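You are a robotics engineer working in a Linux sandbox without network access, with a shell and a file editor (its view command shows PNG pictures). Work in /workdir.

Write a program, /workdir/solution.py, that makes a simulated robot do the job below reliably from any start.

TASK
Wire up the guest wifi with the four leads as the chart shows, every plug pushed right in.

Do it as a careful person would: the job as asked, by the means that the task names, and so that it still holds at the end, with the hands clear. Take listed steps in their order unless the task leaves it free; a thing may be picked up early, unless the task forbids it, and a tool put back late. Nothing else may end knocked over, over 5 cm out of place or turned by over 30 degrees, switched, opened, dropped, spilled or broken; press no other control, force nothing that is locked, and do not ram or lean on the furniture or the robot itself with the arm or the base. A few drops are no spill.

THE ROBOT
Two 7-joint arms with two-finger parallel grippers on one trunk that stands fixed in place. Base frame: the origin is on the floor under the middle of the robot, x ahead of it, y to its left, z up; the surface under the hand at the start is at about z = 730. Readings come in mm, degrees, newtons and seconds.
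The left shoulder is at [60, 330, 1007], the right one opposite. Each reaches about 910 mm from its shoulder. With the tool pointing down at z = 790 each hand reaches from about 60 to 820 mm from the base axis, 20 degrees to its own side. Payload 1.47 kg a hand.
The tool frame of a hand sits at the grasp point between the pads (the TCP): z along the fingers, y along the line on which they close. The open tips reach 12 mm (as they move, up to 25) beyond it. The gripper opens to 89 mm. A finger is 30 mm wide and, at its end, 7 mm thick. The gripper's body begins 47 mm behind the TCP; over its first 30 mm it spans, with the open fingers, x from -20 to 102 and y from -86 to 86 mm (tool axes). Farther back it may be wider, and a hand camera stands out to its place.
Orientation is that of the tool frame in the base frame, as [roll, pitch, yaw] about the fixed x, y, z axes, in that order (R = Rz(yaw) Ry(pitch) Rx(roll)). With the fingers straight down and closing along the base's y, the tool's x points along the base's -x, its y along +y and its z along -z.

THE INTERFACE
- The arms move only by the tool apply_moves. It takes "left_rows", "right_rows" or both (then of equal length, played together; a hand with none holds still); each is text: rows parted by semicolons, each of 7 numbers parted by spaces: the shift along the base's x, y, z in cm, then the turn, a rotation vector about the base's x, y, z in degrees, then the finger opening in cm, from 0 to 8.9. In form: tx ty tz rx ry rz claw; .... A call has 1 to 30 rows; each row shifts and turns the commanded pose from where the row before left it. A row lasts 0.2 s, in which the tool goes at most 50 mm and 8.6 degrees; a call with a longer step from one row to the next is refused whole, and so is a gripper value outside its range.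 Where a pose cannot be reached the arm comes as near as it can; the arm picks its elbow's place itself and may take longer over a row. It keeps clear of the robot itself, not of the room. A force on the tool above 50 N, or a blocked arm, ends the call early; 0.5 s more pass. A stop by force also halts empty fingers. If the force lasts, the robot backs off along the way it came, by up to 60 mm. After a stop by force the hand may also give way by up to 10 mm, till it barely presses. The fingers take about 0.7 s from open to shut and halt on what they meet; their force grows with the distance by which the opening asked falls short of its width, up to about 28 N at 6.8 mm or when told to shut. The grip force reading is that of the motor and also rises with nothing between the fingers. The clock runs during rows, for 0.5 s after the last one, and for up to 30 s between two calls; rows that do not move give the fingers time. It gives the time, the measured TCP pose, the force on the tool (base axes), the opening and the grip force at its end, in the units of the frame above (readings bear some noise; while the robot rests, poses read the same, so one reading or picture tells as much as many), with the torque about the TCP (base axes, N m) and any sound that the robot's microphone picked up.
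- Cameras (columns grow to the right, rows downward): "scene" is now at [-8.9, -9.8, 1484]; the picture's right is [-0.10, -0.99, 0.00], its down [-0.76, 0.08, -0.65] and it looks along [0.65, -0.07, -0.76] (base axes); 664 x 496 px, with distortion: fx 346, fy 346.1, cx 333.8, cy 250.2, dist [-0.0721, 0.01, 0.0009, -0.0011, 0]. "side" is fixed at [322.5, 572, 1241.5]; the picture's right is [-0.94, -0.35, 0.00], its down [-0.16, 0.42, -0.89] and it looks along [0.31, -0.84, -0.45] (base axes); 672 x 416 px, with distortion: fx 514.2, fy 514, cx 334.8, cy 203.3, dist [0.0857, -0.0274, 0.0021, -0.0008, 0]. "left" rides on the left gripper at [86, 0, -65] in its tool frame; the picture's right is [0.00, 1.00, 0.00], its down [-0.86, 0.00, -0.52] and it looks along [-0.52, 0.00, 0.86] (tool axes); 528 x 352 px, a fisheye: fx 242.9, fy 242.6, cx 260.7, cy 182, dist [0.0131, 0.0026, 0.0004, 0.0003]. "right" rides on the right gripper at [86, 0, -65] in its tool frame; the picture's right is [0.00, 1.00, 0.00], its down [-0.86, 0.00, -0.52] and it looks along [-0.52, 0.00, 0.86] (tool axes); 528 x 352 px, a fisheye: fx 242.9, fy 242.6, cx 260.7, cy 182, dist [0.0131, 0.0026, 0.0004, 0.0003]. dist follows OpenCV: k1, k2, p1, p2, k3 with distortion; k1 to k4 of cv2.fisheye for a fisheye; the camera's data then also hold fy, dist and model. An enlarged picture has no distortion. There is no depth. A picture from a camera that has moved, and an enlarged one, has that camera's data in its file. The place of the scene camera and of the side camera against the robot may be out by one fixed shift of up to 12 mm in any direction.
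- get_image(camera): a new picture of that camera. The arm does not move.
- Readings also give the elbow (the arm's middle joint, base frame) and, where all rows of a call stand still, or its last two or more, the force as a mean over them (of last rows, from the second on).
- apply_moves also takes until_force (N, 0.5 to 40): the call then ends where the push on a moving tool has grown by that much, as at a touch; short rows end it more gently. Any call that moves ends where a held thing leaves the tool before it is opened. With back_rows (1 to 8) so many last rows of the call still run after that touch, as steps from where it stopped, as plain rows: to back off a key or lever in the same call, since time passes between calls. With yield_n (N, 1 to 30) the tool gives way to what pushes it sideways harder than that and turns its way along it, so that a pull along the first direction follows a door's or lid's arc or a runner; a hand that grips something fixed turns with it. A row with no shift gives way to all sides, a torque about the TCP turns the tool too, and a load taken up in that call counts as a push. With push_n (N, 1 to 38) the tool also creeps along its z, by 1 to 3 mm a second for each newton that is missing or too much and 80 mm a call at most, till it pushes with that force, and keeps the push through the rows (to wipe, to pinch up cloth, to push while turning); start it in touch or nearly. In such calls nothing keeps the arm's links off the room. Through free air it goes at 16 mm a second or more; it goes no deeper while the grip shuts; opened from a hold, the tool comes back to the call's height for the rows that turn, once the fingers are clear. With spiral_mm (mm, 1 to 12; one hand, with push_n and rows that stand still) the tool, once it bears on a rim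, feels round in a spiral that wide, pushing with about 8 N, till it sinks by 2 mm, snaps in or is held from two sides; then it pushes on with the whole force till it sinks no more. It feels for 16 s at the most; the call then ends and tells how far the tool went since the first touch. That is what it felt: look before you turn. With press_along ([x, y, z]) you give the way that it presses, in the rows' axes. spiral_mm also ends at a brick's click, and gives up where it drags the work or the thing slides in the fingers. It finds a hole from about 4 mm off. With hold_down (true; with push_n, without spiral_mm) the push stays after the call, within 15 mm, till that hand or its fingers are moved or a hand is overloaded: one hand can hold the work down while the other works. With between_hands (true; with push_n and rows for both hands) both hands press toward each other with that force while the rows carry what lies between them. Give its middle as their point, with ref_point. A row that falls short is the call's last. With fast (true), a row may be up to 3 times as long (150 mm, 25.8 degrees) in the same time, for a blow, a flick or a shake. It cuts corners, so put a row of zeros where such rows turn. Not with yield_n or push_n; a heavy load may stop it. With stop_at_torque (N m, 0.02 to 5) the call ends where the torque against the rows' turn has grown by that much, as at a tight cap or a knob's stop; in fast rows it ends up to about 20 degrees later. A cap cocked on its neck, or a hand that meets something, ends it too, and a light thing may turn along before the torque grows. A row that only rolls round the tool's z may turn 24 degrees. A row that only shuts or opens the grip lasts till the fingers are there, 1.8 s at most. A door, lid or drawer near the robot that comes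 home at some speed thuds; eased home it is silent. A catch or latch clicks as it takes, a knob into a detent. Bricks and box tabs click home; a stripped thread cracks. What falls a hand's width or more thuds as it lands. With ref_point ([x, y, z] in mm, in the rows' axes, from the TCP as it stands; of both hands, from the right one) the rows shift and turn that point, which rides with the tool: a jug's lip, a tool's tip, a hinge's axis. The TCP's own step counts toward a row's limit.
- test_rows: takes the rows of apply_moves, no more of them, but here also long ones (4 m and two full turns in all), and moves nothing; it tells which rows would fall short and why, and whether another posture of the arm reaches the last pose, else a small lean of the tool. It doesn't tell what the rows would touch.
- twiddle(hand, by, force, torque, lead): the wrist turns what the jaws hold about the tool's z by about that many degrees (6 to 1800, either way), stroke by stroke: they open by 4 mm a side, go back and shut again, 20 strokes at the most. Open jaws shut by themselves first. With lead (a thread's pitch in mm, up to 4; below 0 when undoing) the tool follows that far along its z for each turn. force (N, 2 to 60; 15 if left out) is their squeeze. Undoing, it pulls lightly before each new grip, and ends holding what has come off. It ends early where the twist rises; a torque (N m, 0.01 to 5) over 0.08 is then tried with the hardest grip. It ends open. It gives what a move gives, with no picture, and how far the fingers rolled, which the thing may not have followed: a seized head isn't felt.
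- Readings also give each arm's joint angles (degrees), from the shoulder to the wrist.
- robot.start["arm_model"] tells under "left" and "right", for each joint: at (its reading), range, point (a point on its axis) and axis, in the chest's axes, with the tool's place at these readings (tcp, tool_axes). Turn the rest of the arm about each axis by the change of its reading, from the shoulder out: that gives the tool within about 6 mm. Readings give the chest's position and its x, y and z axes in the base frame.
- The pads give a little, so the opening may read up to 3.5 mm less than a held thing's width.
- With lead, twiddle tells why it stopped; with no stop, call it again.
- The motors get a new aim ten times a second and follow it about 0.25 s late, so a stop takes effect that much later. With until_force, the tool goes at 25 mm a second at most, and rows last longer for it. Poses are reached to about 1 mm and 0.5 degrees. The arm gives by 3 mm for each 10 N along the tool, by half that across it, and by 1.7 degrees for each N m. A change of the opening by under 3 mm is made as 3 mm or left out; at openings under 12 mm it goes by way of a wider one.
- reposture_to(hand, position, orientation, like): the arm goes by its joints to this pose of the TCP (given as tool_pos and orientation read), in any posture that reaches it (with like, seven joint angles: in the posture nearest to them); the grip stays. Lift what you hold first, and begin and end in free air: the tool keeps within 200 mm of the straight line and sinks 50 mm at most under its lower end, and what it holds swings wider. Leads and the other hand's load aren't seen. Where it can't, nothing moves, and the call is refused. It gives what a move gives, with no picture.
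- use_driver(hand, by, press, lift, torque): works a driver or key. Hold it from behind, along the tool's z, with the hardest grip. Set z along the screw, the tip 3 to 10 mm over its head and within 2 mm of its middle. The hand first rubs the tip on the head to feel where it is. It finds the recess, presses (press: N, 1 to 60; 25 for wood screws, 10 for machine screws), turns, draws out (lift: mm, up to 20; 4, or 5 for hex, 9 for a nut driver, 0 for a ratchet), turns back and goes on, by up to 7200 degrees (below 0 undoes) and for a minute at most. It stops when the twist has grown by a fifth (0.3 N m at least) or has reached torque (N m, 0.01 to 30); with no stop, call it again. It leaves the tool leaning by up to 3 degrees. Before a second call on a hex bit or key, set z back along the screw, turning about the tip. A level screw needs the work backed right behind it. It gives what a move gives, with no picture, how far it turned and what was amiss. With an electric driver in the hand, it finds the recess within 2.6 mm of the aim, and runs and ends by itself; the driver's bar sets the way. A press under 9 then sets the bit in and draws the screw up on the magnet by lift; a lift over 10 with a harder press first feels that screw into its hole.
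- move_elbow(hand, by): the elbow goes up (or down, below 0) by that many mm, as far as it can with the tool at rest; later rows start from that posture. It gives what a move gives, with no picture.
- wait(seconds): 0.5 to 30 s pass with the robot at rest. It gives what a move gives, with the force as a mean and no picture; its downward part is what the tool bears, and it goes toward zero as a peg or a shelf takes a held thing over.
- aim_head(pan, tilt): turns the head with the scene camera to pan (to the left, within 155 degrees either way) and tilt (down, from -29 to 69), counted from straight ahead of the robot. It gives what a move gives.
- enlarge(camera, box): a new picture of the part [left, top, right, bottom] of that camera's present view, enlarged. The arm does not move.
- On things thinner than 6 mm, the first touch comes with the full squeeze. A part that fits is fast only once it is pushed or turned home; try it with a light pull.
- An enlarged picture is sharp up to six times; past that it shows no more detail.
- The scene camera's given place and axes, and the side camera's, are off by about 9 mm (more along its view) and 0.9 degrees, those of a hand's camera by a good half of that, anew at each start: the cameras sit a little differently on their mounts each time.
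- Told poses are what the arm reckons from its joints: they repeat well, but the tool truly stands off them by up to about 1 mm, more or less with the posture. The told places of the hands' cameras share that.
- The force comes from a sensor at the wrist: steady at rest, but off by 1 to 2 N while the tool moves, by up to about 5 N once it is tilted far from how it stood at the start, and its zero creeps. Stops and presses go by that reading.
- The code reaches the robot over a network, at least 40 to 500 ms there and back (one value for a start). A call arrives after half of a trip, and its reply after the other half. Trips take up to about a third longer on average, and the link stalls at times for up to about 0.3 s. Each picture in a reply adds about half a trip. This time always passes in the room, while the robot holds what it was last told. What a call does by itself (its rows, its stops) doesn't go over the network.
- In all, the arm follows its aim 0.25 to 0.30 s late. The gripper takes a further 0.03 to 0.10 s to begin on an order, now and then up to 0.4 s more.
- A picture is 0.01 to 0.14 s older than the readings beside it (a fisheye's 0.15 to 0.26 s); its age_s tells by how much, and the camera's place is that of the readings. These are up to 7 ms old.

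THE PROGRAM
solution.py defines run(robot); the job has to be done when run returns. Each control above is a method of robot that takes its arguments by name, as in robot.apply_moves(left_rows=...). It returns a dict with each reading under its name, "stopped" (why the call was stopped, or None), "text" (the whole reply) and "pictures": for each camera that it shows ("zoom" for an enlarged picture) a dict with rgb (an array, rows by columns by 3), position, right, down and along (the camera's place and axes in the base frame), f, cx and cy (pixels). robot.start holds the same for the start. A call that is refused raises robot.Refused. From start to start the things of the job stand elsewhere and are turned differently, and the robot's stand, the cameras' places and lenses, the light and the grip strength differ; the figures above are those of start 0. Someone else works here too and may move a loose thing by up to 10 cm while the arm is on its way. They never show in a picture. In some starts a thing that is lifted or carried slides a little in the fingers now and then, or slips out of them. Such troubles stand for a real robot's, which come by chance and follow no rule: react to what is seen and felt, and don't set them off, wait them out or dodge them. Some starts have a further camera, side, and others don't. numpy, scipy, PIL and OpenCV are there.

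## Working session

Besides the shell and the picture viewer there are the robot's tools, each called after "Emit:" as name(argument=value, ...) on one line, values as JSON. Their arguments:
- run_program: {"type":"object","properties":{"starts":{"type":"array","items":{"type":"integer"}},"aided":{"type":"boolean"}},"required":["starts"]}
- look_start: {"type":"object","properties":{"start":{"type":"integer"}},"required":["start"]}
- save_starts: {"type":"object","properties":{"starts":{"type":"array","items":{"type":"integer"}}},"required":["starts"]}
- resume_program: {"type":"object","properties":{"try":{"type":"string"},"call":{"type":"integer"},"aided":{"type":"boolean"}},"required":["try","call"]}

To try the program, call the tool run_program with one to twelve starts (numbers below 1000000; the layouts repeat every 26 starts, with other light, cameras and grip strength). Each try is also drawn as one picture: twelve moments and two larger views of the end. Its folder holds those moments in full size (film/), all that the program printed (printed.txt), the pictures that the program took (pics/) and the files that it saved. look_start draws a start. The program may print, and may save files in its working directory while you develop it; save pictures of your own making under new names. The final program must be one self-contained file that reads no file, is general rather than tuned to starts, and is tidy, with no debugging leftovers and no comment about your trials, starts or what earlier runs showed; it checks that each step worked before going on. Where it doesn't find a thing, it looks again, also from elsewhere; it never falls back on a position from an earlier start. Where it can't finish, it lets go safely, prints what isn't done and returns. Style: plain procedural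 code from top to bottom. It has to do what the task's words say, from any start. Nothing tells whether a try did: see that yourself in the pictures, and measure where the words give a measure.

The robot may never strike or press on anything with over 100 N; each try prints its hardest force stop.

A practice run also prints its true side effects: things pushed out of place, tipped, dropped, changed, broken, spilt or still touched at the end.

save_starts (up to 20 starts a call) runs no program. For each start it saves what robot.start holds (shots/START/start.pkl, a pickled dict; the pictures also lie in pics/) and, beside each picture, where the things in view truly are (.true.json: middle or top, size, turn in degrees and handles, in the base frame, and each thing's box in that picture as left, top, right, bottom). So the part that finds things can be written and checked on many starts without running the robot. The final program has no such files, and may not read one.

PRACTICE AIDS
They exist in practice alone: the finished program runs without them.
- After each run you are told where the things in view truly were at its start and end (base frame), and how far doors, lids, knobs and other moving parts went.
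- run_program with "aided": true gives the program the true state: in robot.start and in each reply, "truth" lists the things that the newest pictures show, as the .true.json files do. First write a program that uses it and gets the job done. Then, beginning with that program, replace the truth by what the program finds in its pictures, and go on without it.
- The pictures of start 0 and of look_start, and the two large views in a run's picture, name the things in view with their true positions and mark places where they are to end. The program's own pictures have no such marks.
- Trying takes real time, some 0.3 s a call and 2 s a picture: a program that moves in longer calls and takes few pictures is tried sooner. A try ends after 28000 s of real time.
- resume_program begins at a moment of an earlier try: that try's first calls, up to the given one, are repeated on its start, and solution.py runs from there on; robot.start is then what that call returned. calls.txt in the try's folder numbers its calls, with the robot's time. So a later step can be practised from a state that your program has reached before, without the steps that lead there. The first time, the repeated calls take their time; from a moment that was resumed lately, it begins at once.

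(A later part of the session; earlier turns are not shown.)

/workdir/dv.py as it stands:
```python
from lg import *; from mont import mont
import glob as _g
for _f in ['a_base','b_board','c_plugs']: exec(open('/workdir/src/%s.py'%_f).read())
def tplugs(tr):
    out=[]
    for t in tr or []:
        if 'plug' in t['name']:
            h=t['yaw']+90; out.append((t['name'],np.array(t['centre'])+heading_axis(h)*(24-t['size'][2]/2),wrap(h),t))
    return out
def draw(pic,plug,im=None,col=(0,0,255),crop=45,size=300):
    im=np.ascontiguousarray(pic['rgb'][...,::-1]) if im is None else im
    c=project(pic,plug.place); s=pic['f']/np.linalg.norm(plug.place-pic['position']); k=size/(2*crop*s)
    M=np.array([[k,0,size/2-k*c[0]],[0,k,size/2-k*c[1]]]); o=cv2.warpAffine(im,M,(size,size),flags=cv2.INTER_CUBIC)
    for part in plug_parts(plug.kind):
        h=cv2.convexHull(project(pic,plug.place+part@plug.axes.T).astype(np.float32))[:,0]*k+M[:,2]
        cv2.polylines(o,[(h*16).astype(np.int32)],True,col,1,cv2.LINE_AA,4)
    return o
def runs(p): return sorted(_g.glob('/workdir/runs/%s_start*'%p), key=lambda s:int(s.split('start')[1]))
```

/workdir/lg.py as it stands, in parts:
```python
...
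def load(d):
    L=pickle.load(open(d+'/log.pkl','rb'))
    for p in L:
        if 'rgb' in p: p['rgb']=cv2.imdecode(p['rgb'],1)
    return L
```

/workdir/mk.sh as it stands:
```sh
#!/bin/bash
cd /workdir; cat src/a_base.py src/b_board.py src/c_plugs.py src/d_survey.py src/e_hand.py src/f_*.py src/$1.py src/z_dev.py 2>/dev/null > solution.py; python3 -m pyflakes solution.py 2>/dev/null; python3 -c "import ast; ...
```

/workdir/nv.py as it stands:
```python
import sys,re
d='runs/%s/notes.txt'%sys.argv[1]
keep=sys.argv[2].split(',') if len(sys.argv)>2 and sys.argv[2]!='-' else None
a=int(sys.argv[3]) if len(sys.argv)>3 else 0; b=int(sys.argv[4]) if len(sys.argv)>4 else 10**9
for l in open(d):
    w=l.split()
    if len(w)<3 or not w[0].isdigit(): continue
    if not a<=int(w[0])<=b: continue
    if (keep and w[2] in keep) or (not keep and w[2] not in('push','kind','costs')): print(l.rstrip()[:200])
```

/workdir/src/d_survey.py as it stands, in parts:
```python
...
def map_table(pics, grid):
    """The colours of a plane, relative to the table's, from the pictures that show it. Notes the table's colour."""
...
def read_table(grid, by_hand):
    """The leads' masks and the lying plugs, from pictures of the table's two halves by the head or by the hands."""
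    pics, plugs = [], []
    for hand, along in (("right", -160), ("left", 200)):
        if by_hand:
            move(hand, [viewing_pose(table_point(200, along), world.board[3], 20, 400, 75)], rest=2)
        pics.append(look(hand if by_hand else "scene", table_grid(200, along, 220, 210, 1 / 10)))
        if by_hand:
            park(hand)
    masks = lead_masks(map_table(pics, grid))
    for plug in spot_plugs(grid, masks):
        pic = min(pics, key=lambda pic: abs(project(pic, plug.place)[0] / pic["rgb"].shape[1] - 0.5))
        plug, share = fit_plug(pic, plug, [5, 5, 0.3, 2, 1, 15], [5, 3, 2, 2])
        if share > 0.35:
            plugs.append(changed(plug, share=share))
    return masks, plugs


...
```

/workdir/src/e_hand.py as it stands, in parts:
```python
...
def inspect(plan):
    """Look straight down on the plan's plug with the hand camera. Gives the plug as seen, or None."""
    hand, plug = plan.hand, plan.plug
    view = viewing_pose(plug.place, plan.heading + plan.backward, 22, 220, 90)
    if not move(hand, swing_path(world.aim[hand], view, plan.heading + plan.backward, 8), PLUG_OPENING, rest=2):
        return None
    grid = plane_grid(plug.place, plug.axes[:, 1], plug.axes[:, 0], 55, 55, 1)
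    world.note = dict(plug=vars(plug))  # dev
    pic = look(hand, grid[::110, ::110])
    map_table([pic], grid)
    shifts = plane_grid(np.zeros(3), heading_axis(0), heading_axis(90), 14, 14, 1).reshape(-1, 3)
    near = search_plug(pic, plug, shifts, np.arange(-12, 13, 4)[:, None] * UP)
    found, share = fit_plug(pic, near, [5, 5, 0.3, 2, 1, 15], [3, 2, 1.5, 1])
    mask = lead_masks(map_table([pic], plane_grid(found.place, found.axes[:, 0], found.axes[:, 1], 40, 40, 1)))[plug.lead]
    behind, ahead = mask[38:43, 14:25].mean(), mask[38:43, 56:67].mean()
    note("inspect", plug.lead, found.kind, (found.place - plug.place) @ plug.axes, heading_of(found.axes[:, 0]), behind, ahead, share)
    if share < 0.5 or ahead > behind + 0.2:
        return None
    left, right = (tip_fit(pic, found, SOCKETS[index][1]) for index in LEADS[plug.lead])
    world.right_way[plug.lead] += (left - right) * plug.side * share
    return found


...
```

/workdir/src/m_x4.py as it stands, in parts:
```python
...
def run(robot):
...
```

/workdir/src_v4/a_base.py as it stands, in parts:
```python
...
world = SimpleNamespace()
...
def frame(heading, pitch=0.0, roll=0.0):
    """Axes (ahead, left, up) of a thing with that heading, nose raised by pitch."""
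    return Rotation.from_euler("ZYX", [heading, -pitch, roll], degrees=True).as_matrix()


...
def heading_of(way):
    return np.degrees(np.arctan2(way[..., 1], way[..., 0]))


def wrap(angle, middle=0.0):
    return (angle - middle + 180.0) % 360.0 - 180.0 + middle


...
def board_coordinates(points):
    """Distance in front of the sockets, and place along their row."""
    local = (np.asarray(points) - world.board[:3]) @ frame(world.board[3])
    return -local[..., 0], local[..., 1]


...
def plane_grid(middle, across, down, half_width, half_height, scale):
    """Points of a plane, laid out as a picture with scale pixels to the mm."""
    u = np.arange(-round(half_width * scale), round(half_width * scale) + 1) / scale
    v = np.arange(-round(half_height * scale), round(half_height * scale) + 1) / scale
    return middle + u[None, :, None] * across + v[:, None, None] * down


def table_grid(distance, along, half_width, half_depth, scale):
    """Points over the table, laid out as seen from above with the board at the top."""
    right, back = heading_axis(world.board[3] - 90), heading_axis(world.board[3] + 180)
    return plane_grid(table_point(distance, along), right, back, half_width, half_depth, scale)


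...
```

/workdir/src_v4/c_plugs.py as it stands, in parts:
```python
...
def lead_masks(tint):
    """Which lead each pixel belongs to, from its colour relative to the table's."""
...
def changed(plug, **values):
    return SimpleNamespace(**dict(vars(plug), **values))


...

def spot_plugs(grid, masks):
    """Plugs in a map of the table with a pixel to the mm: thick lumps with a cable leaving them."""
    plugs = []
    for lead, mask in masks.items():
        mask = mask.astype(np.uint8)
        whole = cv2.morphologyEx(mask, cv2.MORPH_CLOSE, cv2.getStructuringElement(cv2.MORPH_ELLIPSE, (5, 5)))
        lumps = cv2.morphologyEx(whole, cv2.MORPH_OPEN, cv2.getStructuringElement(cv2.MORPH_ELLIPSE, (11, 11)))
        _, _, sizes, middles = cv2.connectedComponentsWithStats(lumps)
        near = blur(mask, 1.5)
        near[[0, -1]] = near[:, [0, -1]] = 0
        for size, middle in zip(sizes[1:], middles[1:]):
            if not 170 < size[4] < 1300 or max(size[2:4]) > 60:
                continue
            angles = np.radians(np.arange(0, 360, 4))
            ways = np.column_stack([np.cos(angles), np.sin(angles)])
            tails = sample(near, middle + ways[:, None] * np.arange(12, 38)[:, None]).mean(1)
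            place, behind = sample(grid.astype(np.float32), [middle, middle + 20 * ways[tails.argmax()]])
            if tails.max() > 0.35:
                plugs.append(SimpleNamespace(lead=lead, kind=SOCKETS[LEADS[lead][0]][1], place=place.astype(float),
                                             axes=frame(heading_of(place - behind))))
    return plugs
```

```bash
cd /workdir && cat src/f_plan.py src/m_v4.py src/z_dev.py src/r_resume.py
```

```text
# ---------------------------------------------------------------- choosing the next step

# Leads wait in lanes, this far in front of the sockets, so that no finished loop hangs over a loose plug.
LANES = [120.0, 220.0, 265.0, 310.0]


def loop_points(lead):
    """Where a lead runs once both its plugs are in."""
    left, right = (SOCKETS[index][2] for index in LEADS[lead])
    return np.array([table_point(25 + 125 * abs(np.sin(angle)) ** 0.8, (left + right + (left - right) * np.cos(angle)) / 2)[:2]
                     for angle in np.linspace(0, np.pi, 41)])


def distance_to(points, places):
    """How far each place is from the nearest of the points."""
    return cKDTree(points).query(np.asarray(places)[..., :2])[0] if len(points) else np.full(np.shape(places)[:-1], 999.0)


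def under_loops(lead, places):
    """How much the other leads' finished loops are in the way at these places."""
    loops = [point for name in LEADS if name != lead and set(LEADS[name]) <= world.seated for point in loop_points(name)]
    return np.clip((45 - distance_to(loops, places)) / 18, 0, 1)


def room_at(lead, places):
    """How far these places are from the other leads."""
    return distance_to(np.concatenate([points for name, points in world.cables.items() if name != lead]), places)


def finger_points(place, axes):
    """Spots of the table that the fingers come down on."""
    spots = np.array([[a, b, 0] for a in (-20, -11, -2, 6) for b in (-17, -11, 11, 17)])
    return np.asarray(place)[..., None, :] + spots @ np.swapaxes(axes, -1, -2)


def cable_end(lead, start):
    """Stand-in for a plug that isn't seen: the point of its cable that is farthest from start."""
    points = world.cables[lead]
    end = points[np.linalg.norm(points - start[:2], axis=1).argmax()]
    return SimpleNamespace(lead=lead, place=np.r_[end, TABLE + 7], axes=frame(heading_of(end - start[:2])), share=0.0)


def assign(seen):
    """Give each loose plug its end of the lead, its socket, and the anchor that its cable comes from."""
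    loose = []
    for lead, sockets in LEADS.items():
        if not len(world.cables[lead]):
            continue
        ends = dict(zip((1, -1), sockets[::1 if world.right_way[lead] > -0.3 else -1]))
        sides = [side for side in ends if ends[side] not in world.seated]
        fixed = [table_point(38, SOCKETS[index][2]) for index in sockets if index in world.seated]
        own = sorted((plug for plug in seen if plug.lead == lead), key=lambda plug: -plug.share)[:len(sides)]
        while len(own) < len(sides):
            own.append(cable_end(lead, own[0].place if own else fixed[0] if fixed else world.cables[lead].mean(0)))
        own.sort(key=lambda plug: -board_coordinates(plug.place)[1])
        for plug, other, side in zip(own, own[::-1], sides):
            plug.side, plug.index, plug.kind = side, ends[side], SOCKETS[ends[side]][1]
            plug.last, plug.anchor = bool(fixed), fixed[0] if fixed else other.place
        loose += own
    return loose


def lanes_of(loose):
    """Give the leads with no plug in yet their lanes, in the order in which they lie; what lies on top goes farther out."""
    courses = {plug.lead: np.array(board_coordinates([plug.place, plug.anchor][::plug.side]))[:, ::-1]
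               for plug in loose if not plug.last}

    def farther(outer, inner):
        (far, far_along), (near, near_along) = courses[outer], courses[inner]
        alongs = np.linspace(max(far_along[0], near_along[0]), min(far_along[1], near_along[1]), 9)
        lead_by = np.interp(alongs, far_along, far) - np.interp(alongs, near_along, near)
        return np.clip(lead_by / 20, -1, 1).mean() + 2 * ((outer, inner) in world.crossings) - 2 * ((inner, outer) in world.crossings)

    order = max(permutations(courses), key=lambda order: sum(farther(outer, inner) for inner, outer in combinations(order, 2)))
    return {lead: lane for lane, lead in enumerate(order, 1 if world.seated else 0)}


def facing_from(plug, places):
    """The heading in which a plug lies at ease at these places."""
    sideways = world.board[3] + 90 * plug.side
    return np.clip(wrap(heading_of(places - plug.anchor), sideways), sideways - 35, sideways + 35)


def lane_spot(plug, lane):
    half = CABLE[plug.lead] / 2 + 22
    middle = np.clip(np.mean([SOCKETS[index][2] for index in LEADS[plug.lead]]), half - 235, 280 - half)
    place = table_point(LANES[lane], middle + plug.side * half)
    return place, facing_from(plug, place)


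def free_spot(plug):
    """The best place near a plug to lay it down, while the lead's other plug is in."""
    places = table_grid(222, 30, 276, 132, 1 / 12).reshape(-1, 3)
    headings = facing_from(plug, places)
    room = room_at(plug.lead, finger_points(places, np.array([frame(heading) for heading in headings]))).min(1)
    span = np.linalg.norm(places - plug.anchor, axis=1) / CABLE[plug.lead]
    cost = (np.linalg.norm(places - plug.place, axis=1) / 60 + 4 * np.clip((20 - room) / 12, 0, 1)
            + 6 * under_loops(plug.lead, places) + 60 * np.maximum(span - 0.97, 0) + 12 * np.maximum(0.85 - span, 0))
    return places[cost.argmin()], headings[cost.argmin()]


def partner_cost(plug):
    """How badly the lead's other plug comes to lie if this one goes in first."""
    if plug.last:
        return 0.0
    socket = table_point(0, SOCKETS[plug.index][2])
    chord, radius = plug.anchor - socket, CABLE[plug.lead] + 15
    rest = socket + radius * chord / np.linalg.norm(chord)
    along = board_coordinates(rest)[1]
    return (np.clip(max(-245 - along, along - 300) / 5, 0, 12) + 4 * under_loops(plug.lead, rest)
            + max(radius - np.linalg.norm(chord), 0) / 25 + np.clip((30 - room_at(plug.lead, rest)) / 10, 0, 2))


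def wishes(loose):
    """What could be done next, with its cost: the outer leads go to their lanes first, then the innermost goes in."""
    lanes = lanes_of(loose)
    note("lanes", lanes, world.crossings, dict(world.right_way))
    for plug in loose:
        lane = lanes.get(plug.lead)
        spot = free_spot(plug) if plug.last else lane_spot(plug, lane)
        wait = 0 if plug.last else 8 * (1 + lane - min(lanes.values()))
        distance, along = board_coordinates(plug.place)
        short, beside = np.subtract(board_coordinates(spot[0]), (distance, along))
        astray = bool(lane) and (short > 22 or abs(beside) > 50)
        if astray:
            wait = -7 * lane - np.linalg.norm(spot[0] - plug.anchor) / 100
        yield wait + 6.5, plug, "tug", spot
        if not plug.share:
            continue
        if np.hypot(short, beside) > 20 or abs(wrap(heading_of(plug.axes[:, 0]) - spot[1])) > 25:
            yield wait + (0 if astray else 4.5) + 4 * (room_at(plug.lead, spot[0]) < 22), plug, "aside", spot
        if distance < 85:
            out = table_point(100, along)
            yield wait + (1.5 if astray else 3.5), plug, "drag", (out, facing_from(plug, out))
        if plug.lead in world.on_side and not astray:
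            yield wait, plug, "tumble", spot
        elif not astray:
            yield wait + partner_cost(plug), plug, "insert", spot


def tug_point(plug):
    """A free stretch of a lead's cable near its plug, in the guise of a plug, and the place to draw it to."""
    points = world.cables[plug.lead]
    distance, along = board_coordinates(np.c_[points, 0 * points[:, 0]])
    span = np.linalg.norm(points - plug.place[:2], axis=1)
    cost = (np.abs(span - 60) / 15 + 9 * (span < 45) + np.clip((26 - room_at(plug.lead, points)) / 3, 0, 9)
            + 9 * under_loops(plug.lead, points) + 20 * (distance < 76) + 20 * (along < -275))
    near = points[np.linalg.norm(points - points[cost.argmin()], axis=1) < 14]
    place, way = np.r_[near.mean(0), TABLE + 7], np.linalg.svd(near - near.mean(0), full_matrices=False)[2][0]
    way = np.r_[way, 0] * np.sign(way @ (plug.place - place)[:2])
    outward = heading_axis(world.board[3]) * np.clip(distance[cost.argmin()] - 280, -45, 45)
    return changed(plug, place=place, axes=frame(heading_of(way))), (place - 40 * way + outward, heading_of(way))


def grips_for(action, side):
    """Tilt, roll and turn of the hand on a plug. A rolled hand gets near the boxes, but its hold only does for dragging."""
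    if action == "insert":
        return product(INSERT_TILTS, [0], [0])
    if action == "tumble":
        return [(0, 25 * side, 0)]
    if action == "drag":
        return product((0, 15), (-12, 12, -20, 20, -27, 27), (0, -180 * side))
    return product((0, 15, 25), [0], (0, -180 * side))


def plans_for(cost, plug, action, spot, loose):
    """The hands and grips with which a wish can be met, each with its cost."""
    cost += world.tries[plug.index, action]
    if action == "tug":
        plug, spot = tug_point(plug)
    heading = wrap(heading_of(plug.axes[:, 0]), world.board[3] + 90 * plug.side)
    place, axes, spot = np.r_[plug.place[:2], TABLE + 7], frame(heading), (spot[0], wrap(spot[1], heading))
    fingers = finger_points(place, axes)
    bodies = [other.place[:2] + ahead * other.axes[:2, 0] for other in loose if other.index != plug.index for ahead in (-10, 0, 10, 20)]
    cost += 1.5 * (room_at(plug.lead, fingers).min() < 4) + 7 * (distance_to(bodies, fingers).min() < 10)
    cost += 8 * under_loops(plug.lead, place)
    way = np.linspace(place, spot[0], 12)
    crowded = under_loops(plug.lead, way).any() or room_at(plug.lead, way[2:]).min() < 25
    height = TABLE + 7.8 if action == "drag" else CARRY_HEIGHT if crowded else TABLE + 25
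    tumble = -70 * plug.side * (action == "tumble")
    goal = plug_pose(plug.index, 14) if action == "insert" else (spot[0], frame(spot[1], 0, tumble))
    for (tilt, roll, backward), hand in product(grips_for(action, plug.side), SIDE):
        grip = grip_pose(tilt, roll, backward, 7.0 if action == "insert" else 2.0)
        poses = with_grip(place, axes, grip), with_grip(*goal, grip)
        reach = max(stretch(hand, pose) for pose in poses)
        turn = max(wrist_turn(hand, place, heading + backward), wrist_turn(hand, spot[0], spot[1] + backward) * (action != "insert"))
        effort = reach_cost(reach, tilt) + max(turn - 140, 0) / 20 + abs(roll) / 20 + abs(backward) / 180
        if reach < 0.97 and turn < 170 and clear_of_boxes(poses[0]):
            yield SimpleNamespace(cost=cost + effort + world.tries[plug.index, hand], hand=hand, plug=plug, action=action,
                                  heading=heading, tilt=tilt, roll=roll, backward=backward, tumble=tumble, grip=grip,
                                  spot=spot, height=height)


def reachable(plan):
    """Ask the robot whether the arm gets through a plan's poses."""
    hand, place, heading = plan.hand, plan.plug.place, plan.heading
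    view = viewing_pose(place, heading + plan.backward, 22, 220, 90)
    goal = (plug_pose(plan.plug.index, -24)[0], world.board[3]) if plan.action == "insert" else plan.spot
    path = [(place, frame(heading))] + carry_path(place, heading, *goal, CARRY_HEIGHT, 30)
    path.append(plug_pose(plan.plug.index, 22) if plan.action == "insert" else (goal[0], frame(goal[1], 0, plan.tumble)))
    poses = swing_path(world.aim[hand], view, heading + plan.backward, 45) + [with_grip(*pose, plan.grip) for pose in path]
    rows = rows_through(world.aim[hand], poses, PLUG_OPENING, 1000, 90)
    text = call("test_rows", **{hand + "_rows": rows_text(rows)})["text"]
    if "fall short" in text: note("short", hand, plan.plug.index, plan.action, plan.heading, plan.tilt, len(rows), text[:150])  # dev
    return "fall short" not in text


def choose(loose):
    """The cheapest plan that the arms can carry out, or None."""
    plans = sorted((plan for wish in wishes(loose) for plan in plans_for(*wish, loose)), key=lambda plan: plan.cost)
    note("costs", " ".join("%d%s:%.1f" % (*k, min(p.cost for p in plans if (p.plug.index, p.action[:3]) == k)) for k in list(dict.fromkeys((p.plug.index, p.action[:3]) for p in plans))[:8]))
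    return next((plan for plan in plans[:60] if reachable(plan)), None)


# ---------------------------------------------------------------- the job

def check_sockets():
    """Press home each plug that doesn't look or sound as if it were right in. Gives the sockets that are in order."""
    while True:
        gaps = plug_gaps()
        good = {index for index in world.seated if gaps.get(index, 99.0) < 1.8}
        doubtful = (world.seated | set(gaps)) - good
        if not doubtful and any("pop" in line for line in world.heard):
            doubtful = good
        world.heard.clear()
        doubtful = [index for index in doubtful if world.tries[index, "press"] < 3]
        if not doubtful:
            return good
        for index in doubtful:
            world.tries[index, "press"] += 1
            (world.seated.add if push_home(index, gaps.get(index, 0.0)) else world.seated.discard)(index)


def wire_up():
    """Look, choose one step and take it, until all plugs are in. Gives the sockets that are in order."""
    good, idle = set(), 0
    for _ in range(45):
        loose = assign(survey())
        note("SURVEY", _, [(p.index, np.round(board_coordinates(p.place)).astype(int).tolist(), round(heading_of(p.axes[:, 0]))) for p in loose])
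        plan = choose(loose)
        idle = 0 if plan else idle + 1
        if plan:
            note("CHOSE", plan.hand, plan.plug.lead, plan.plug.index, plan.action, plan.heading, plan.tilt, plan.roll, plan.backward, np.array(board_coordinates(plan.spot[0])), plan.spot[1])
            done = work(plan)
            world.tries[plan.plug.index, plan.action] += 1.0 if done else 2.5
            world.tries[plan.plug.index, plan.hand] += 0.0 if done else 0.75
            park(plan.hand)
        good = check_sockets()
        if len(world.seated) == len(WIRING) or idle == 3:
            break
    return good


def run(robot):
    begin(robot)
    good = set()
    try:
        for hand in SIDE:
            park(hand)
        if find_board():
            good = wire_up()
        else:
            print("The sockets were not found.")
    except robot.Refused as refusal:
        print("The robot refused a call:", refusal)
        for hand in SIDE:
            let_go(hand)
        good = world.seated
    missing = ["%s lead in %s" % (lead, SOCKETS[index][0]) for index, lead in WIRING.items() if index not in good]
    print("Not done: " + ", ".join(missing) if missing else "All four leads are plugged in.")

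import pickle as _pk, time as _tm
_LOG = []
def _fmt(v):
    if isinstance(v, np.ndarray): return "[" + " ".join("%.1f" % x for x in v.ravel()) + "]"
    if isinstance(v, (float, np.floating)): return "%.2f" % v
    if isinstance(v, (list, tuple)): return "(" + " ".join(_fmt(x) for x in v) + ")"
    return str(v)
def note(*a):
    with open("notes.txt", "a") as f: f.write("%d %.0f " % (_N[0], world.now["t"]) + " ".join(_fmt(v) for v in a) + "\n")
_N = [0]
_call = call
def call(name, **a):
    r = _call(name, **a); _N[0] += 1
    for k, p in r.get("pictures", {}).items():
        import sys
        f = sys._getframe(1); tags = []
        while f and f.f_code.co_name != "run": tags.append(f.f_code.co_name); f = f.f_back
        q = dict(p, camera=a.get("camera"), tags=tags, truth=r.get("truth"), t=world.now["t"], tool={h: tool_pose(h) for h in SIDE},
                 opening={h: world.now[h + "_opening"] for h in SIDE}, mount={c: v.copy() for c, v in world.mount.items()}, board=getattr(world, "board", None), note=getattr(world, "note", None), n=_N[0])
        q["rgb"] = cv2.imencode(".png", p["rgb"])[1]
        _LOG.append(q)
    return r
_run = run
def run(robot):
    try:
        _run(robot)
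    finally:
        _pk.dump(_LOG, open("log.pkl", "wb"))

def restore(robot, board, mount):
    world.robot, world.now, world.heard = robot, robot.start, []
    call("wait", seconds=0.5)
    world.aim = {hand: tool_pose(hand) for hand in SIDE}
    world.opening = {hand: world.now[hand + "_opening"] for hand in SIDE}
    world.mount = {k: np.array(v) for k, v in mount.items()}
    world.board = np.array(board)
    world.views = {}
    for hand in SIDE:
        view = world.views[hand] = dict(call("get_image", camera=hand)["pictures"][hand], camera=hand)
        place, axes = tool_pose(hand)
        view["position"] = (view["position"] - place) @ axes
        for key in ("right", "down", "along"):
            view[key] = view[key] @ axes
    world.views["scene"] = dict(call("get_image", camera="scene")["pictures"]["scene"], camera="scene")
    world.seated, world.on_side, world.tries, world.right_way = set(), set(), Counter(), Counter()
    world.miss = {hand: np.zeros(2) for hand in SIDE}
```

```bash
cd /workdir && python3 - <<'EOF'
import re
p='src/e_hand.py'; s=open(p).read()
s=s.replace("""    mask = lead_masks(map_table([pic], plane_grid(found.place, found.axes[:, 0], found.axes[:, 1], 40, 40, 1)))[plug.lead]
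""","""    level = frame(heading_of(found.axes[:, 0]))
    mask = lead_masks(map_table([pic], plane_grid(found.place, level[:, 0], level[:, 1], 40, 40, 1)))[plug.lead]
""")
open(p,'w').write(s)
p='src/d_survey.py'; s=open(p).read()
s=s.replace("plugs.append(changed(plug, share=share))","plugs.append(changed(plug, axes=frame(heading_of(plug.axes[:, 0])), share=share))")
open(p,'w').write(s)
EOF
./mk.sh m_v4; ls; ls -d */ | head -30; ls runs 2>/dev/null | tail -5; cat sv.py; cat st.py
```

```text
an.py
ba.py
devlib.py
dv.py
e1.py
e2.py
e3.py
e4.py
e5.py
geo.py
lg.py
mk.sh
mkx3.sh
mont.py
nv.py
pics
pushes.py
runs
shots
sm.py
solution.py
src
src_v2
src_v3
src_v4
st.py
start0
sv.py
t1.py
t10.py
t11.py
t12.py
t2.py
t3.py
t4.py
t5.py
t6.py
t7.py
t8.py
t9.py
t9b.py
t9c.py
v
pics/
runs/
shots/
src/
src_v2/
src_v3/
src_v4/
start0/
v/
022_start51
022_start52
022_start56
022_start59
022_start60
# montage of top-down maps of the surveys of a run:  sv.py run[:n,n,n] ...  (the last survey at or before each n)
from dv import *
import sys
def maps(d,sel=None):
    L=load('runs/'+d); S=[p for p in L if 'survey' in p['tags'] and p['camera']=='scene']; ims=[]
    P=list(zip(S[::2],S[1::2]))
    if sel: P=[[x for x in P if x[1]['n']<=n][-1] for n in sel]
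    for a,b in P:
        world.mount=a['mount']; world.board=a['board']
        grid = table_grid(160, 20, 340, 190, 1.2)
        top=np.zeros(grid.shape,np.uint8)
        for p in (a,b):
            px=project(p,grid); m=in_picture(p,px); top[m]=sample(p['rgb'],px)[m]
        im=np.ascontiguousarray(top[...,::-1]); cv2.putText(im,d[4:]+' %d'%b['n'],(5,440),0,.8,(0,0,255),2); ims.append(im)
    return ims
ims=[]
for a in sys.argv[1:]:
    d,*s=a.split(':'); ims+=maps(d,[int(x) for x in s[0].split(',')] if s else None)
mont(ims,'v/a.png',3 if len(ims)>4 else 2,600 if len(ims)>4 else 800)
from lg import *; import sys
L=load('runs/'+sys.argv[1]); p=L[-1]
print("STATE = (%s, %s)"%(np.round(p['board'],3).tolist(),{k:np.round(v,3).tolist() for k,v in p['mount'].items()}))
```

```bash
cd /workdir && python3 sv.py 022_start59:520,600,780,2000 && python3 nv.py 022_start59 CHOSE,SURVEY,costs 480 900 | cut -c1-200 | head -50
```

```text
497 871 SURVEY 21 ((0 (306 287) 91) (1 (307 -17) -91) (4 (261 145) 89) (5 (266 -147) -95) (7 (215 55) 76) (8 (261 -235) -93))
497 871 costs 7tum:10.0 8tum:11.3 7tug:16.6 4ins:17.3 8asi:18.0 5ins:18.8 4tug:23.1 5tug:24.5
498 871 CHOSE right white 7 tumble 75.99 0 25 0 [220.0 59.0] 81.68
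520 913 SURVEY 22 ((0 (306 287) 91) (1 (307 -17) -91) (4 (261 145) 89) (5 (263 -148) -94) (7 (215 60) 75) (8 (272 -229) -101))
520 913 costs 7ins:9.3 8ins:10.7 7tug:15.1 8asi:18.0 5ins:18.8 4ins:18.9 5tug:23.0 4tug:23.1
521 913 CHOSE right white 7 insert 75.31 10 0 0 [220.0 59.0] 79.36
559 981 SURVEY 23 ((0 (306 287) 90) (1 (307 -17) -91) (4 (261 145) 89) (5 (263 -149) -92) (8 (263 -238) -134))
559 981 costs 8ins:2.8 5ins:9.3 4ins:9.3 8tug:10.7 5asi:14.0 4asi:14.1 5tug:15.0 4tug:15.1
560 981 CHOSE right white 8 insert -133.72 10 0 0 [246.0 -234.0] -125.31
586 1034 SURVEY 24 ((0 (306 287) 90) (1 (307 -17) -91) (4 (261 145) 89) (5 (263 -149) -92) (8 (43 -251) -92))
586 1034 costs 5ins:9.3 4ins:9.3 8tug:11.2 5asi:14.0 4asi:14.1 5tug:15.0 4tug:15.1 0ins:17.2
587 1034 CHOSE right black 5 insert -91.74 10 0 0 [220.0 -150.4] -82.38
629 1110 SURVEY 25 ((0 (306 287) 90) (1 (307 -17) -91) (4 (239 123) 131) (8 (42 -251) -92))
629 1110 costs 4ins:1.3 4tug:7.2 1ins:9.3 0ins:10.7 8tug:11.2 0asi:14.0 1asi:14.1 0tug:15.0
630 1110 CHOSE right black 4 insert 131.27 10 0 0 [222.0 114.0] 124.69
671 1185 SURVEY 26 ((0 (306 287) 90) (1 (307 -17) -91) (8 (43 -251) -92))
671 1185 costs 0ins:9.2 1ins:9.3 8tug:11.2 0asi:14.0 1asi:14.1 0tug:15.0 1tug:15.1
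672 1185 CHOSE left blue 0 insert 90.44 10 0 0 [220.0 280.0] 73.31
715 1262 SURVEY 27 ((1 (255 71) -132) (8 (43 -251) -92))
715 1262 costs 1ins:1.3 1asi:6.1 1tug:7.1 8tug:11.2
716 1262 CHOSE left blue 1 insert -131.76 10 0 0 [234.0 78.0] -125.31
768 1349 SURVEY 28 ((8 (43 -251) -92))
768 1349 costs 8tug:11.2
769 1349 CHOSE left white 8 tug 2.47 15 0 0 [161.1 -117.2] 2.47
794 1394 SURVEY 29 ((8 (42 -250) -92))
794 1394 costs 8tug:14.4
795 1394 CHOSE left white 8 tug 2.54 15 0 0 [161.1 -117.3] 2.54
820 1439 SURVEY 30 ((8 (43 -249) -92))
820 1439 costs 8tug:17.6
821 1439 CHOSE right white 8 tug 2.31 15 0 0 [161.0 -117.1] 2.31
845 1481 SURVEY 31 ((8 (42 -249) -92))
845 1481 costs 8tug:20.2
846 1481 CHOSE left white 8 tug 2.82 15 0 0 [162.0 -118.8] 2.82
871 1526 SURVEY 32 ((8 (41 -249) -92))
871 1526 costs 8tug:23.4
872 1526 CHOSE right white 8 tug 1.49 15 0 0 [161.1 -117.4] 1.49
896 1569 SURVEY 33 ((8 (41 -249) -92))
896 1569 costs 8tug:25.9
897 1569 CHOSE left white 8 tug 0.01 15 0 0 [161.2 -117.2] 0.01
```

View /workdir/v/a.png

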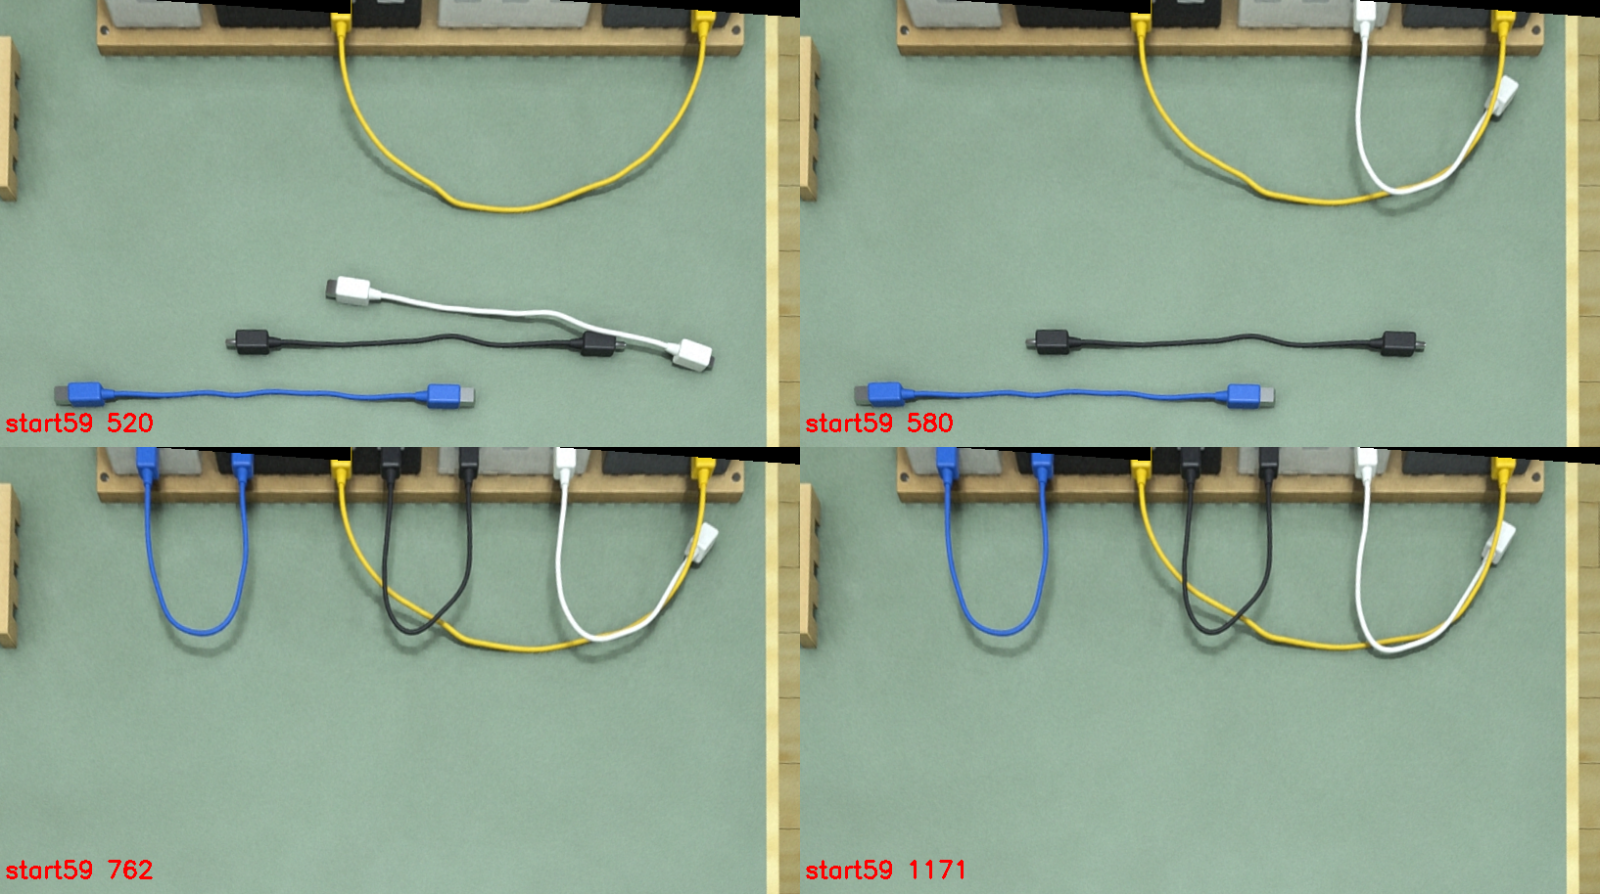

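```bash
cd /workdir && cat mkx3.sh; cat t12.py; cat dv.py lg.py | head -40; python3 st.py 022_start59; sed -n 575,590p runs/022_start59/calls.txt | cut -c1-110
```

```text
#!/bin/bash
# mkx3.sh run 'cases' raised12 raised20 height shut
(cat src/r_resume.py; python3 st.py $1; cat <<E

def run(robot):
    restore(robot, *STATE)
    for hand, index, roll, spot in $2:
            raised, height, shut = ($3 if abs(roll) == 12 else $4), $5, $6
            loose = assign(survey())
            plug = next(p for p in loose if p.index == index)
            heading = wrap(heading_of(plug.axes), 90 * plug.side)
            spot = table_point(*spot)
            plan = SimpleNamespace(hand=hand, plug=plug, heading=heading, tilt=0, roll=roll, backward=0, tumble=0, grip=grip_pose(0, roll, 0, 2.0), spot=(spot, facing_from(plug, spot)))
            plug = inspect(plan)
            plan.heading = wrap(heading_of(plug.axes), plan.heading)
            hand, place, axes = plan.hand, np.r_[plug.place[:2], TABLE + 7], frame(plan.heading)
            low, tool = with_grip(place, axes, plan.grip)
            h = reach_down(plan, plug)
            if h is not None:
                move(hand, [(np.r_[world.aim[hand][0][:2], low[2] + max(h, 0) + raised], tool)], rest=2)
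                move(hand, [], shut, rest=4)
                w0 = world.now[hand + "_opening"]
                grip = ((tool_pose(hand)[0] - place) @ axes, plan.grip[1])
                pic = look(hand, plug.place + rounded_box(0, [34, 30, 10], 1) @ axes.T)
                ok = carry(plan, grip, *plan.spot, TABLE + height)
                pic = look(hand, held_pose(hand, grip)[0] + rounded_box(0, [34, 30, 10], 1) @ axes.T)
                print(plan.roll, raised, height, shut, "h %.1f" % h, w0, ok, world.now[hand + "_opening"], (world.now["stopped"] or "")[:50])
                if holding(hand): set_down(hand, grip)
            let_go(hand)
            park(hand)
E
) > src/m_x3.py && ./mk.sh m_x3
# replay the logged surveys through the present planner
from dv import *
import sys,re,time
for f in ['d_survey','e_hand','f_plan']: exec(open('src/%s.py'%f).read())
def note(*a): pass
reachable=lambda plan: True
move=park=lambda *a,**k: None
for d in runs(sys.argv[1]):
    L=load(d); S=[p for p in L if 'survey' in p['tags'] and p['camera']=='scene']; out=[]
    for a,b in zip(S[::2],S[1::2]):
        world.mount=a['mount']; world.board=a['board']; world.tries=Counter(); world.right_way=Counter(); world.on_side=set()
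        world.seated={i for i in WIRING if any(np.linalg.norm(t[1]-plug_pose(i,tip_length(i))[0])<6 for t in tplugs(a['truth']))}
        q=[a,b,a,b]; look=lambda *x: q.pop(0)
        loose=assign(survey()); plan=choose(loose)
        if plan: out.append('%s%d%s%s%s'%(plan.hand[0],plan.plug.index,plan.action[:3],'b' if plan.backward else '','!' if len(q)==0 else ''))
    print(d[-8:],' '.join(out))
from lg import *; from mont import mont
import glob as _g
for _f in ['a_base','b_board','c_plugs']: exec(open('/workdir/src/%s.py'%_f).read())
def tplugs(tr):
    out=[]
    for t in tr or []:
        if 'plug' in t['name']:
            h=t['yaw']+90; out.append((t['name'],np.array(t['centre'])+heading_axis(h)*(24-t['size'][2]/2),wrap(h),t))
    return out
def draw(pic,plug,im=None,col=(0,0,255),crop=45,size=300):
    im=np.ascontiguousarray(pic['rgb'][...,::-1]) if im is None else im
    c=project(pic,plug.place); s=pic['f']/np.linalg.norm(plug.place-pic['position']); k=size/(2*crop*s)
    M=np.array([[k,0,size/2-k*c[0]],[0,k,size/2-k*c[1]]]); o=cv2.warpAffine(im,M,(size,size),flags=cv2.INTER_CUBIC)
    for part in plug_parts(plug.kind):
        h=cv2.convexHull(project(pic,plug.place+part@plug.axes.T).astype(np.float32))[:,0]*k+M[:,2]
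        cv2.polylines(o,[(h*16).astype(np.int32)],True,col,1,cv2.LINE_AA,4)
    return o
def runs(p): return sorted(_g.glob('/workdir/runs/%s_start*'%p), key=lambda s:int(s.split('start')[1]))
import pickle, cv2, glob, numpy as np
def load(d):
    L=pickle.load(open(d+'/log.pkl','rb'))
    for p in L:
        if 'rgb' in p: p['rgb']=cv2.imdecode(p['rgb'],1)
    return L
STATE = ([664.267, -44.176, 775.975, -0.314], {'left': [3.018, 3.803, -5.479, 0.095, -0.715, -0.083], 'right': [-2.224, -2.341, 2.655, -0.472, 0.026, 0.35], 'scene': [2.644, 1.784, 6.49, -0.353, 0.257, 1.047]})
575 1019.6 s apply_moves
576 1020.7 s apply_moves
577 1022.8 s reposture_to
578 1022.9 s enlarge
579 1023.3 s enlarge
580 1023.5 s enlarge
581 1026.5 s apply_moves
582 1026.6 s enlarge
583 1029.2 s reposture_to
584 1031.8 s apply_moves
585 1032.0 s enlarge
586 1034.4 s reposture_to
587 1034.7 s test_rows
588 1038.2 s apply_moves
589 1038.3 s enlarge
590 1039.7 s apply_moves
```

```bash
cd /workdir && cp -r src src_v5pre && python3 - <<'EOF'
p='src/c_plugs.py'; s=open(p).read()
old=s[s.index("def spot_plugs"):s.index("        _, _, sizes, middles")]
new='''def reshaped(mask, operation, size):
    return cv2.morphologyEx(mask.astype(np.uint8), operation, cv2.getStructuringElement(cv2.MORPH_ELLIPSE, (size, size)))


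def spot_plugs(grid, masks):
    """Plugs in a map of the table with a pixel to the mm: thick lumps with a cable leaving them."""
    plugs = []
    for lead, mask in masks.items():
        others = reshaped(sum(masks.values()) > mask, cv2.MORPH_DILATE, 5)
        whole = reshaped(mask, cv2.MORPH_CLOSE, 5) | reshaped(mask, cv2.MORPH_CLOSE, 15) & others
        lumps = reshaped(whole, cv2.MORPH_OPEN, 11)
'''
s=s.replace(old,new)
open(p,'w').write(s)
EOF
cat > t13.py <<'EOF'
# detection rates in the logged head surveys: t13.py srcdir run...
import sys
from dv import *
for f in ['c_plugs','d_survey']: exec(open('%s/%s.py'%(sys.argv[1],f)).read())
def note(*a): pass
from multiprocessing import Pool
def one(d):
    global look
    L=load(d); S=[p for p in L if 'survey' in p['tags'] and p['camera']=='scene']; out=[]; n=0
    for a,b in zip(S[::2],S[1::2]):
        world.mount=a['mount']; world.board=a['board']
        q=[a,b]; look=lambda *x: q.pop(0)
        masks,plugs=read_table(table_grid(215, 20, 350, 197, 1),False)
        T=[t for t in tplugs(b['truth'])+tplugs(a['truth']) if t[1][2]<755]
        T=list({t[0]:t for t in T}.values()); n+=len(T)
        for t in T:
            m=[p for p in plugs if np.linalg.norm((p.place-t[1])[:2])<8 and abs(wrap(heading_of(p.axes[:,0])-t[2]))<25]
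            if not m: out.append('miss %d %s %s'%(b['n'],t[0][:14],np.round(board_coordinates(t[1]))))
        for p in plugs:
            if not any(np.linalg.norm((p.place-t[1])[:2])<8 and abs(wrap(heading_of(p.axes[:,0])-t[2]))<25 for t in T): out.append('false %d %s %s %.2f'%(b['n'],p.lead,np.round(board_coordinates(p.place)),p.share))
    return d[-11:],n,out
with Pool(8) as P:
    for d,n,out in P.map(one,[d for r in sys.argv[2:] for d in runs(r)]):
        if out: print(d,n,len(out),out[:4])
EOF
nproc; time python3 t13.py src_v5pre 021 022; echo; time python3 t13.py src 021 022
```

```text
2
021_start29 58 33 ['false 26 blue [107. 229.] 0.90', 'false 26 black [184. 124.] 0.97', 'false 26 yellow [ 42. 204.] 0.89', 'false 48 blue [107. 229.] 0.90']
021_start32 53 31 ['false 26 blue [200. 258.] 0.86', 'false 26 black [188. 152.] 0.80', 'false 26 yellow [134. 229.] 0.80', 'false 47 blue [309. 279.] 0.90']
021_start34 53 31 ['false 26 blue [215. 272.] 0.92', 'false 26 black [ 75. 171.] 0.85', 'false 26 yellow [133. 250.] 0.84', 'false 46 blue [308. 280.] 0.92']
021_start35 63 37 ['false 26 blue [117. 274.] 0.94', 'false 26 black [139.  79.] 0.89', 'false 26 yellow [ 74. 213.] 0.88', 'false 48 blue [139. 233.] 0.96']
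021_start37 58 34 ['false 26 blue [170. 248.] 0.95', 'false 26 black [121. 178.] 0.92', 'false 26 yellow [ 49. 289.] 0.87', 'false 48 blue [309. 279.] 0.93']
021_start38 63 37 ['false 26 blue [205. 114.] 0.93', 'false 26 black [134. 177.] 0.76', 'false 26 yellow [ 92. 242.] 0.83', 'false 48 blue [205. 114.] 0.90']
021_start39 58 34 ['false 26 blue [240. 187.] 0.94', 'false 26 black [145. 125.] 0.83', 'false 26 yellow [108. 252.] 0.81', 'false 47 blue [311. 277.] 0.90']
021_start40 53 31 ['false 26 blue [218. 223.] 0.93', 'false 26 black [111. 180.] 0.88', 'false 26 yellow [ 50. 256.] 0.83', 'false 48 blue [307. 280.] 0.96']
021_start42 58 34 ['false 26 blue [212. 174.] 0.91', 'false 26 black [165.  86.] 0.87', 'false 26 yellow [106. 294.] 0.86', 'false 47 blue [308. 282.] 0.95']
021_start43 53 31 ['false 26 blue [192. 208.] 0.94', 'false 26 black [154. 219.] 0.87', 'false 26 yellow [115. 221.] 0.84', 'false 48 blue [311. 279.] 0.96']
021_start44 56 36 ['false 26 blue [159. 259.] 0.94', 'false 26 black [141. 146.] 0.86', 'false 26 yellow [ 96. 205.] 0.89', 'false 46 blue [308. 281.] 0.95']
021_start45 60 32 ['false 26 blue [117. 221.] 0.91', 'false 26 black [ 93. 155.] 0.83', 'false 26 yellow [ 43. 258.] 0.86', 'false 47 blue [310. 279.] 0.93']
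022_start46 70 38 ['false 26 blue [183. 228.] 0.93', 'false 26 black [ 80. 147.] 0.68', 'false 26 yellow [ 64. 250.] 0.81', 'false 48 blue [308. 280.] 0.96']
022_start47 57 31 ['false 26 blue [223. 219.] 0.88', 'false 26 black [100. 186.] 0.82', 'false 26 yellow [ 44. 219.] 0.84', 'false 47 blue [309. 279.] 0.94']
022_start49 78 42 ['false 26 blue [171. 231.] 0.86', 'false 26 black [139. 135.] 0.80', 'false 26 yellow [ 92. 282.] 0.91', 'false 47 blue [308. 281.] 0.89']
022_start51 78 42 ['false 26 blue [149. 233.] 0.88', 'false 26 black [139.  88.] 0.78', 'false 26 yellow [ 95. 244.] 0.86', 'false 48 blue [312. 277.] 0.90']
022_start52 114 70 ['false 26 blue [291. 145.] 0.94', 'false 26 black [167.  89.] 0.91', 'false 26 yellow [ 57. 211.] 0.82', 'false 46 blue [310. 279.] 0.95']
022_start56 73 42 ['false 26 blue [163. 289.] 0.91', 'false 26 black [125. 166.] 0.76', 'false 26 yellow [118. 292.] 0.88', 'false 47 blue [168. 271.] 0.87']
022_start59 143 147 ['miss 26 white usb plug [96. 93.]', 'false 26 blue [216. 321.] 0.92', 'false 26 black [161. 184.] 0.85', 'false 26 white [94. 93.] 0.93']
022_start60 68 38 ['false 26 blue [215. 272.] 0.93', 'false 26 black [ 76. 171.] 0.73', 'false 26 yellow [133. 250.] 0.85', 'false 47 blue [309. 279.] 0.96']

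021_start29 58 33 ['false 26 blue [107. 229.] 0.90', 'false 26 black [184. 124.] 0.92', 'false 26 yellow [ 42. 204.] 0.89', 'false 48 blue [107. 229.] 0.92']
021_start32 53 31 ['false 26 blue [199. 258.] 0.87', 'false 26 black [188. 152.] 0.80', 'false 26 yellow [134. 229.] 0.80', 'false 47 blue [309. 279.] 0.91']
021_start34 53 31 ['false 26 blue [215. 272.] 0.95', 'false 26 black [ 75. 171.] 0.85', 'false 26 yellow [133. 250.] 0.84', 'false 46 blue [308. 279.] 0.97']
021_start35 63 37 ['false 26 blue [117. 274.] 0.93', 'false 26 black [139.  79.] 0.89', 'false 26 yellow [ 74. 213.] 0.88', 'false 48 blue [139. 232.] 0.94']
021_start37 58 34 ['false 26 blue [170. 248.] 0.95', 'false 26 black [121. 178.] 0.92', 'false 26 yellow [ 49. 289.] 0.87', 'false 48 blue [309. 279.] 0.94']
021_start38 63 37 ['false 26 blue [205. 114.] 0.93', 'false 26 black [134. 177.] 0.76', 'false 26 yellow [ 92. 242.] 0.83', 'false 48 blue [205. 114.] 0.90']
021_start39 58 34 ['false 26 blue [240. 187.] 0.93', 'false 26 black [145. 125.] 0.83', 'false 26 yellow [108. 252.] 0.81', 'false 47 blue [311. 277.] 0.90']
021_start40 53 31 ['false 26 blue [218. 224.] 0.94', 'false 26 black [111. 180.] 0.88', 'false 26 yellow [ 50. 256.] 0.83', 'false 48 blue [307. 280.] 0.92']
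021_start42 58 34 ['false 26 blue [212. 174.] 0.86', 'false 26 black [165.  86.] 0.87', 'false 26 yellow [106. 294.] 0.86', 'false 47 blue [308. 282.] 0.95']
021_start43 53 31 ['false 26 blue [192. 208.] 0.94', 'false 26 black [154. 219.] 0.87', 'false 26 yellow [115. 221.] 0.84', 'false 48 blue [311. 279.] 0.94']
021_start44 56 36 ['false 26 blue [159. 259.] 0.90', 'false 26 black [141. 146.] 0.86', 'false 26 yellow [ 96. 205.] 0.89', 'false 46 blue [308. 281.] 0.92']
021_start45 60 32 ['false 26 blue [117. 221.] 0.90', 'false 26 black [ 93. 155.] 0.83', 'false 26 yellow [ 43. 258.] 0.86', 'false 47 blue [310. 279.] 0.94']
022_start46 70 38 ['false 26 blue [183. 228.] 0.93', 'false 26 black [ 80. 147.] 0.70', 'false 26 yellow [ 64. 250.] 0.81', 'false 48 blue [308. 280.] 0.94']
022_start47 57 31 ['false 26 blue [223. 219.] 0.83', 'false 26 black [100. 186.] 0.82', 'false 26 yellow [ 44. 219.] 0.84', 'false 47 blue [309. 279.] 0.91']
022_start49 78 42 ['false 26 blue [171. 231.] 0.87', 'false 26 black [139. 135.] 0.80', 'false 26 yellow [ 92. 282.] 0.91', 'false 47 blue [308. 281.] 0.91']
022_start51 78 42 ['false 26 blue [149. 233.] 0.88', 'false 26 black [139.  88.] 0.78', 'false 26 yellow [ 95. 244.] 0.86', 'false 48 blue [312. 277.] 0.89']
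022_start52 114 70 ['false 26 blue [291. 145.] 0.94', 'false 26 black [167.  89.] 0.92', 'false 26 yellow [ 57. 211.] 0.82', 'false 46 blue [310. 279.] 0.95']
022_start56 73 42 ['false 26 blue [163. 290.] 0.92', 'false 26 black [125. 166.] 0.76', 'false 26 yellow [118. 292.] 0.88', 'false 47 blue [168. 271.] 0.91']
022_start59 143 147 ['miss 26 white usb plug [96. 93.]', 'false 26 blue [216. 321.] 0.93', 'false 26 black [161. 184.] 0.85', 'false 26 white [94. 93.] 0.93']
022_start60 68 38 ['false 26 blue [215. 272.] 0.93', 'false 26 black [ 76. 171.] 0.73', 'false 26 yellow [133. 250.] 0.85', 'false 47 blue [309. 279.] 0.93']
real	1m2.986s
user	1m55.078s
sys	0m4.470s

real	0m58.556s
user	1m49.503s
sys	0m3.203s
```

```bash
cd /workdir && sed -i 's/T=list({t\[0\]:t for t in T}.values())/T=list({tuple(np.round(t[1]\/6)):t for t in T}.values())/; s/print(d,n,len(out),out\[:4\])/print(d,n,len(out),[o[:34] for o in out[:5]])/' t13.py && python3 t13.py src_v5pre 021 022; echo; python3 t13.py src 021 022
```

```text
022_start47 86 2 ['miss 429 blue network p [70. 46.]', 'false 429 blue [62. 38.] 0.41']
022_start59 215 75 ['miss 26 white usb plug [96. 93.]', 'false 26 white [94. 93.] 0.93', 'miss 46 white usb plug [96. 93.]', 'false 46 white [94. 93.] 0.95', 'miss 68 white usb plug [96. 93.]']

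022_start47 86 2 ['miss 429 blue network p [70. 46.]', 'false 429 blue [62. 38.] 0.41']
022_start59 215 75 ['miss 26 white usb plug [96. 93.]', 'false 26 white [94. 93.] 0.93', 'miss 46 white usb plug [96. 93.]', 'false 46 white [94. 93.] 0.95', 'miss 68 white usb plug [96. 93.]']
```

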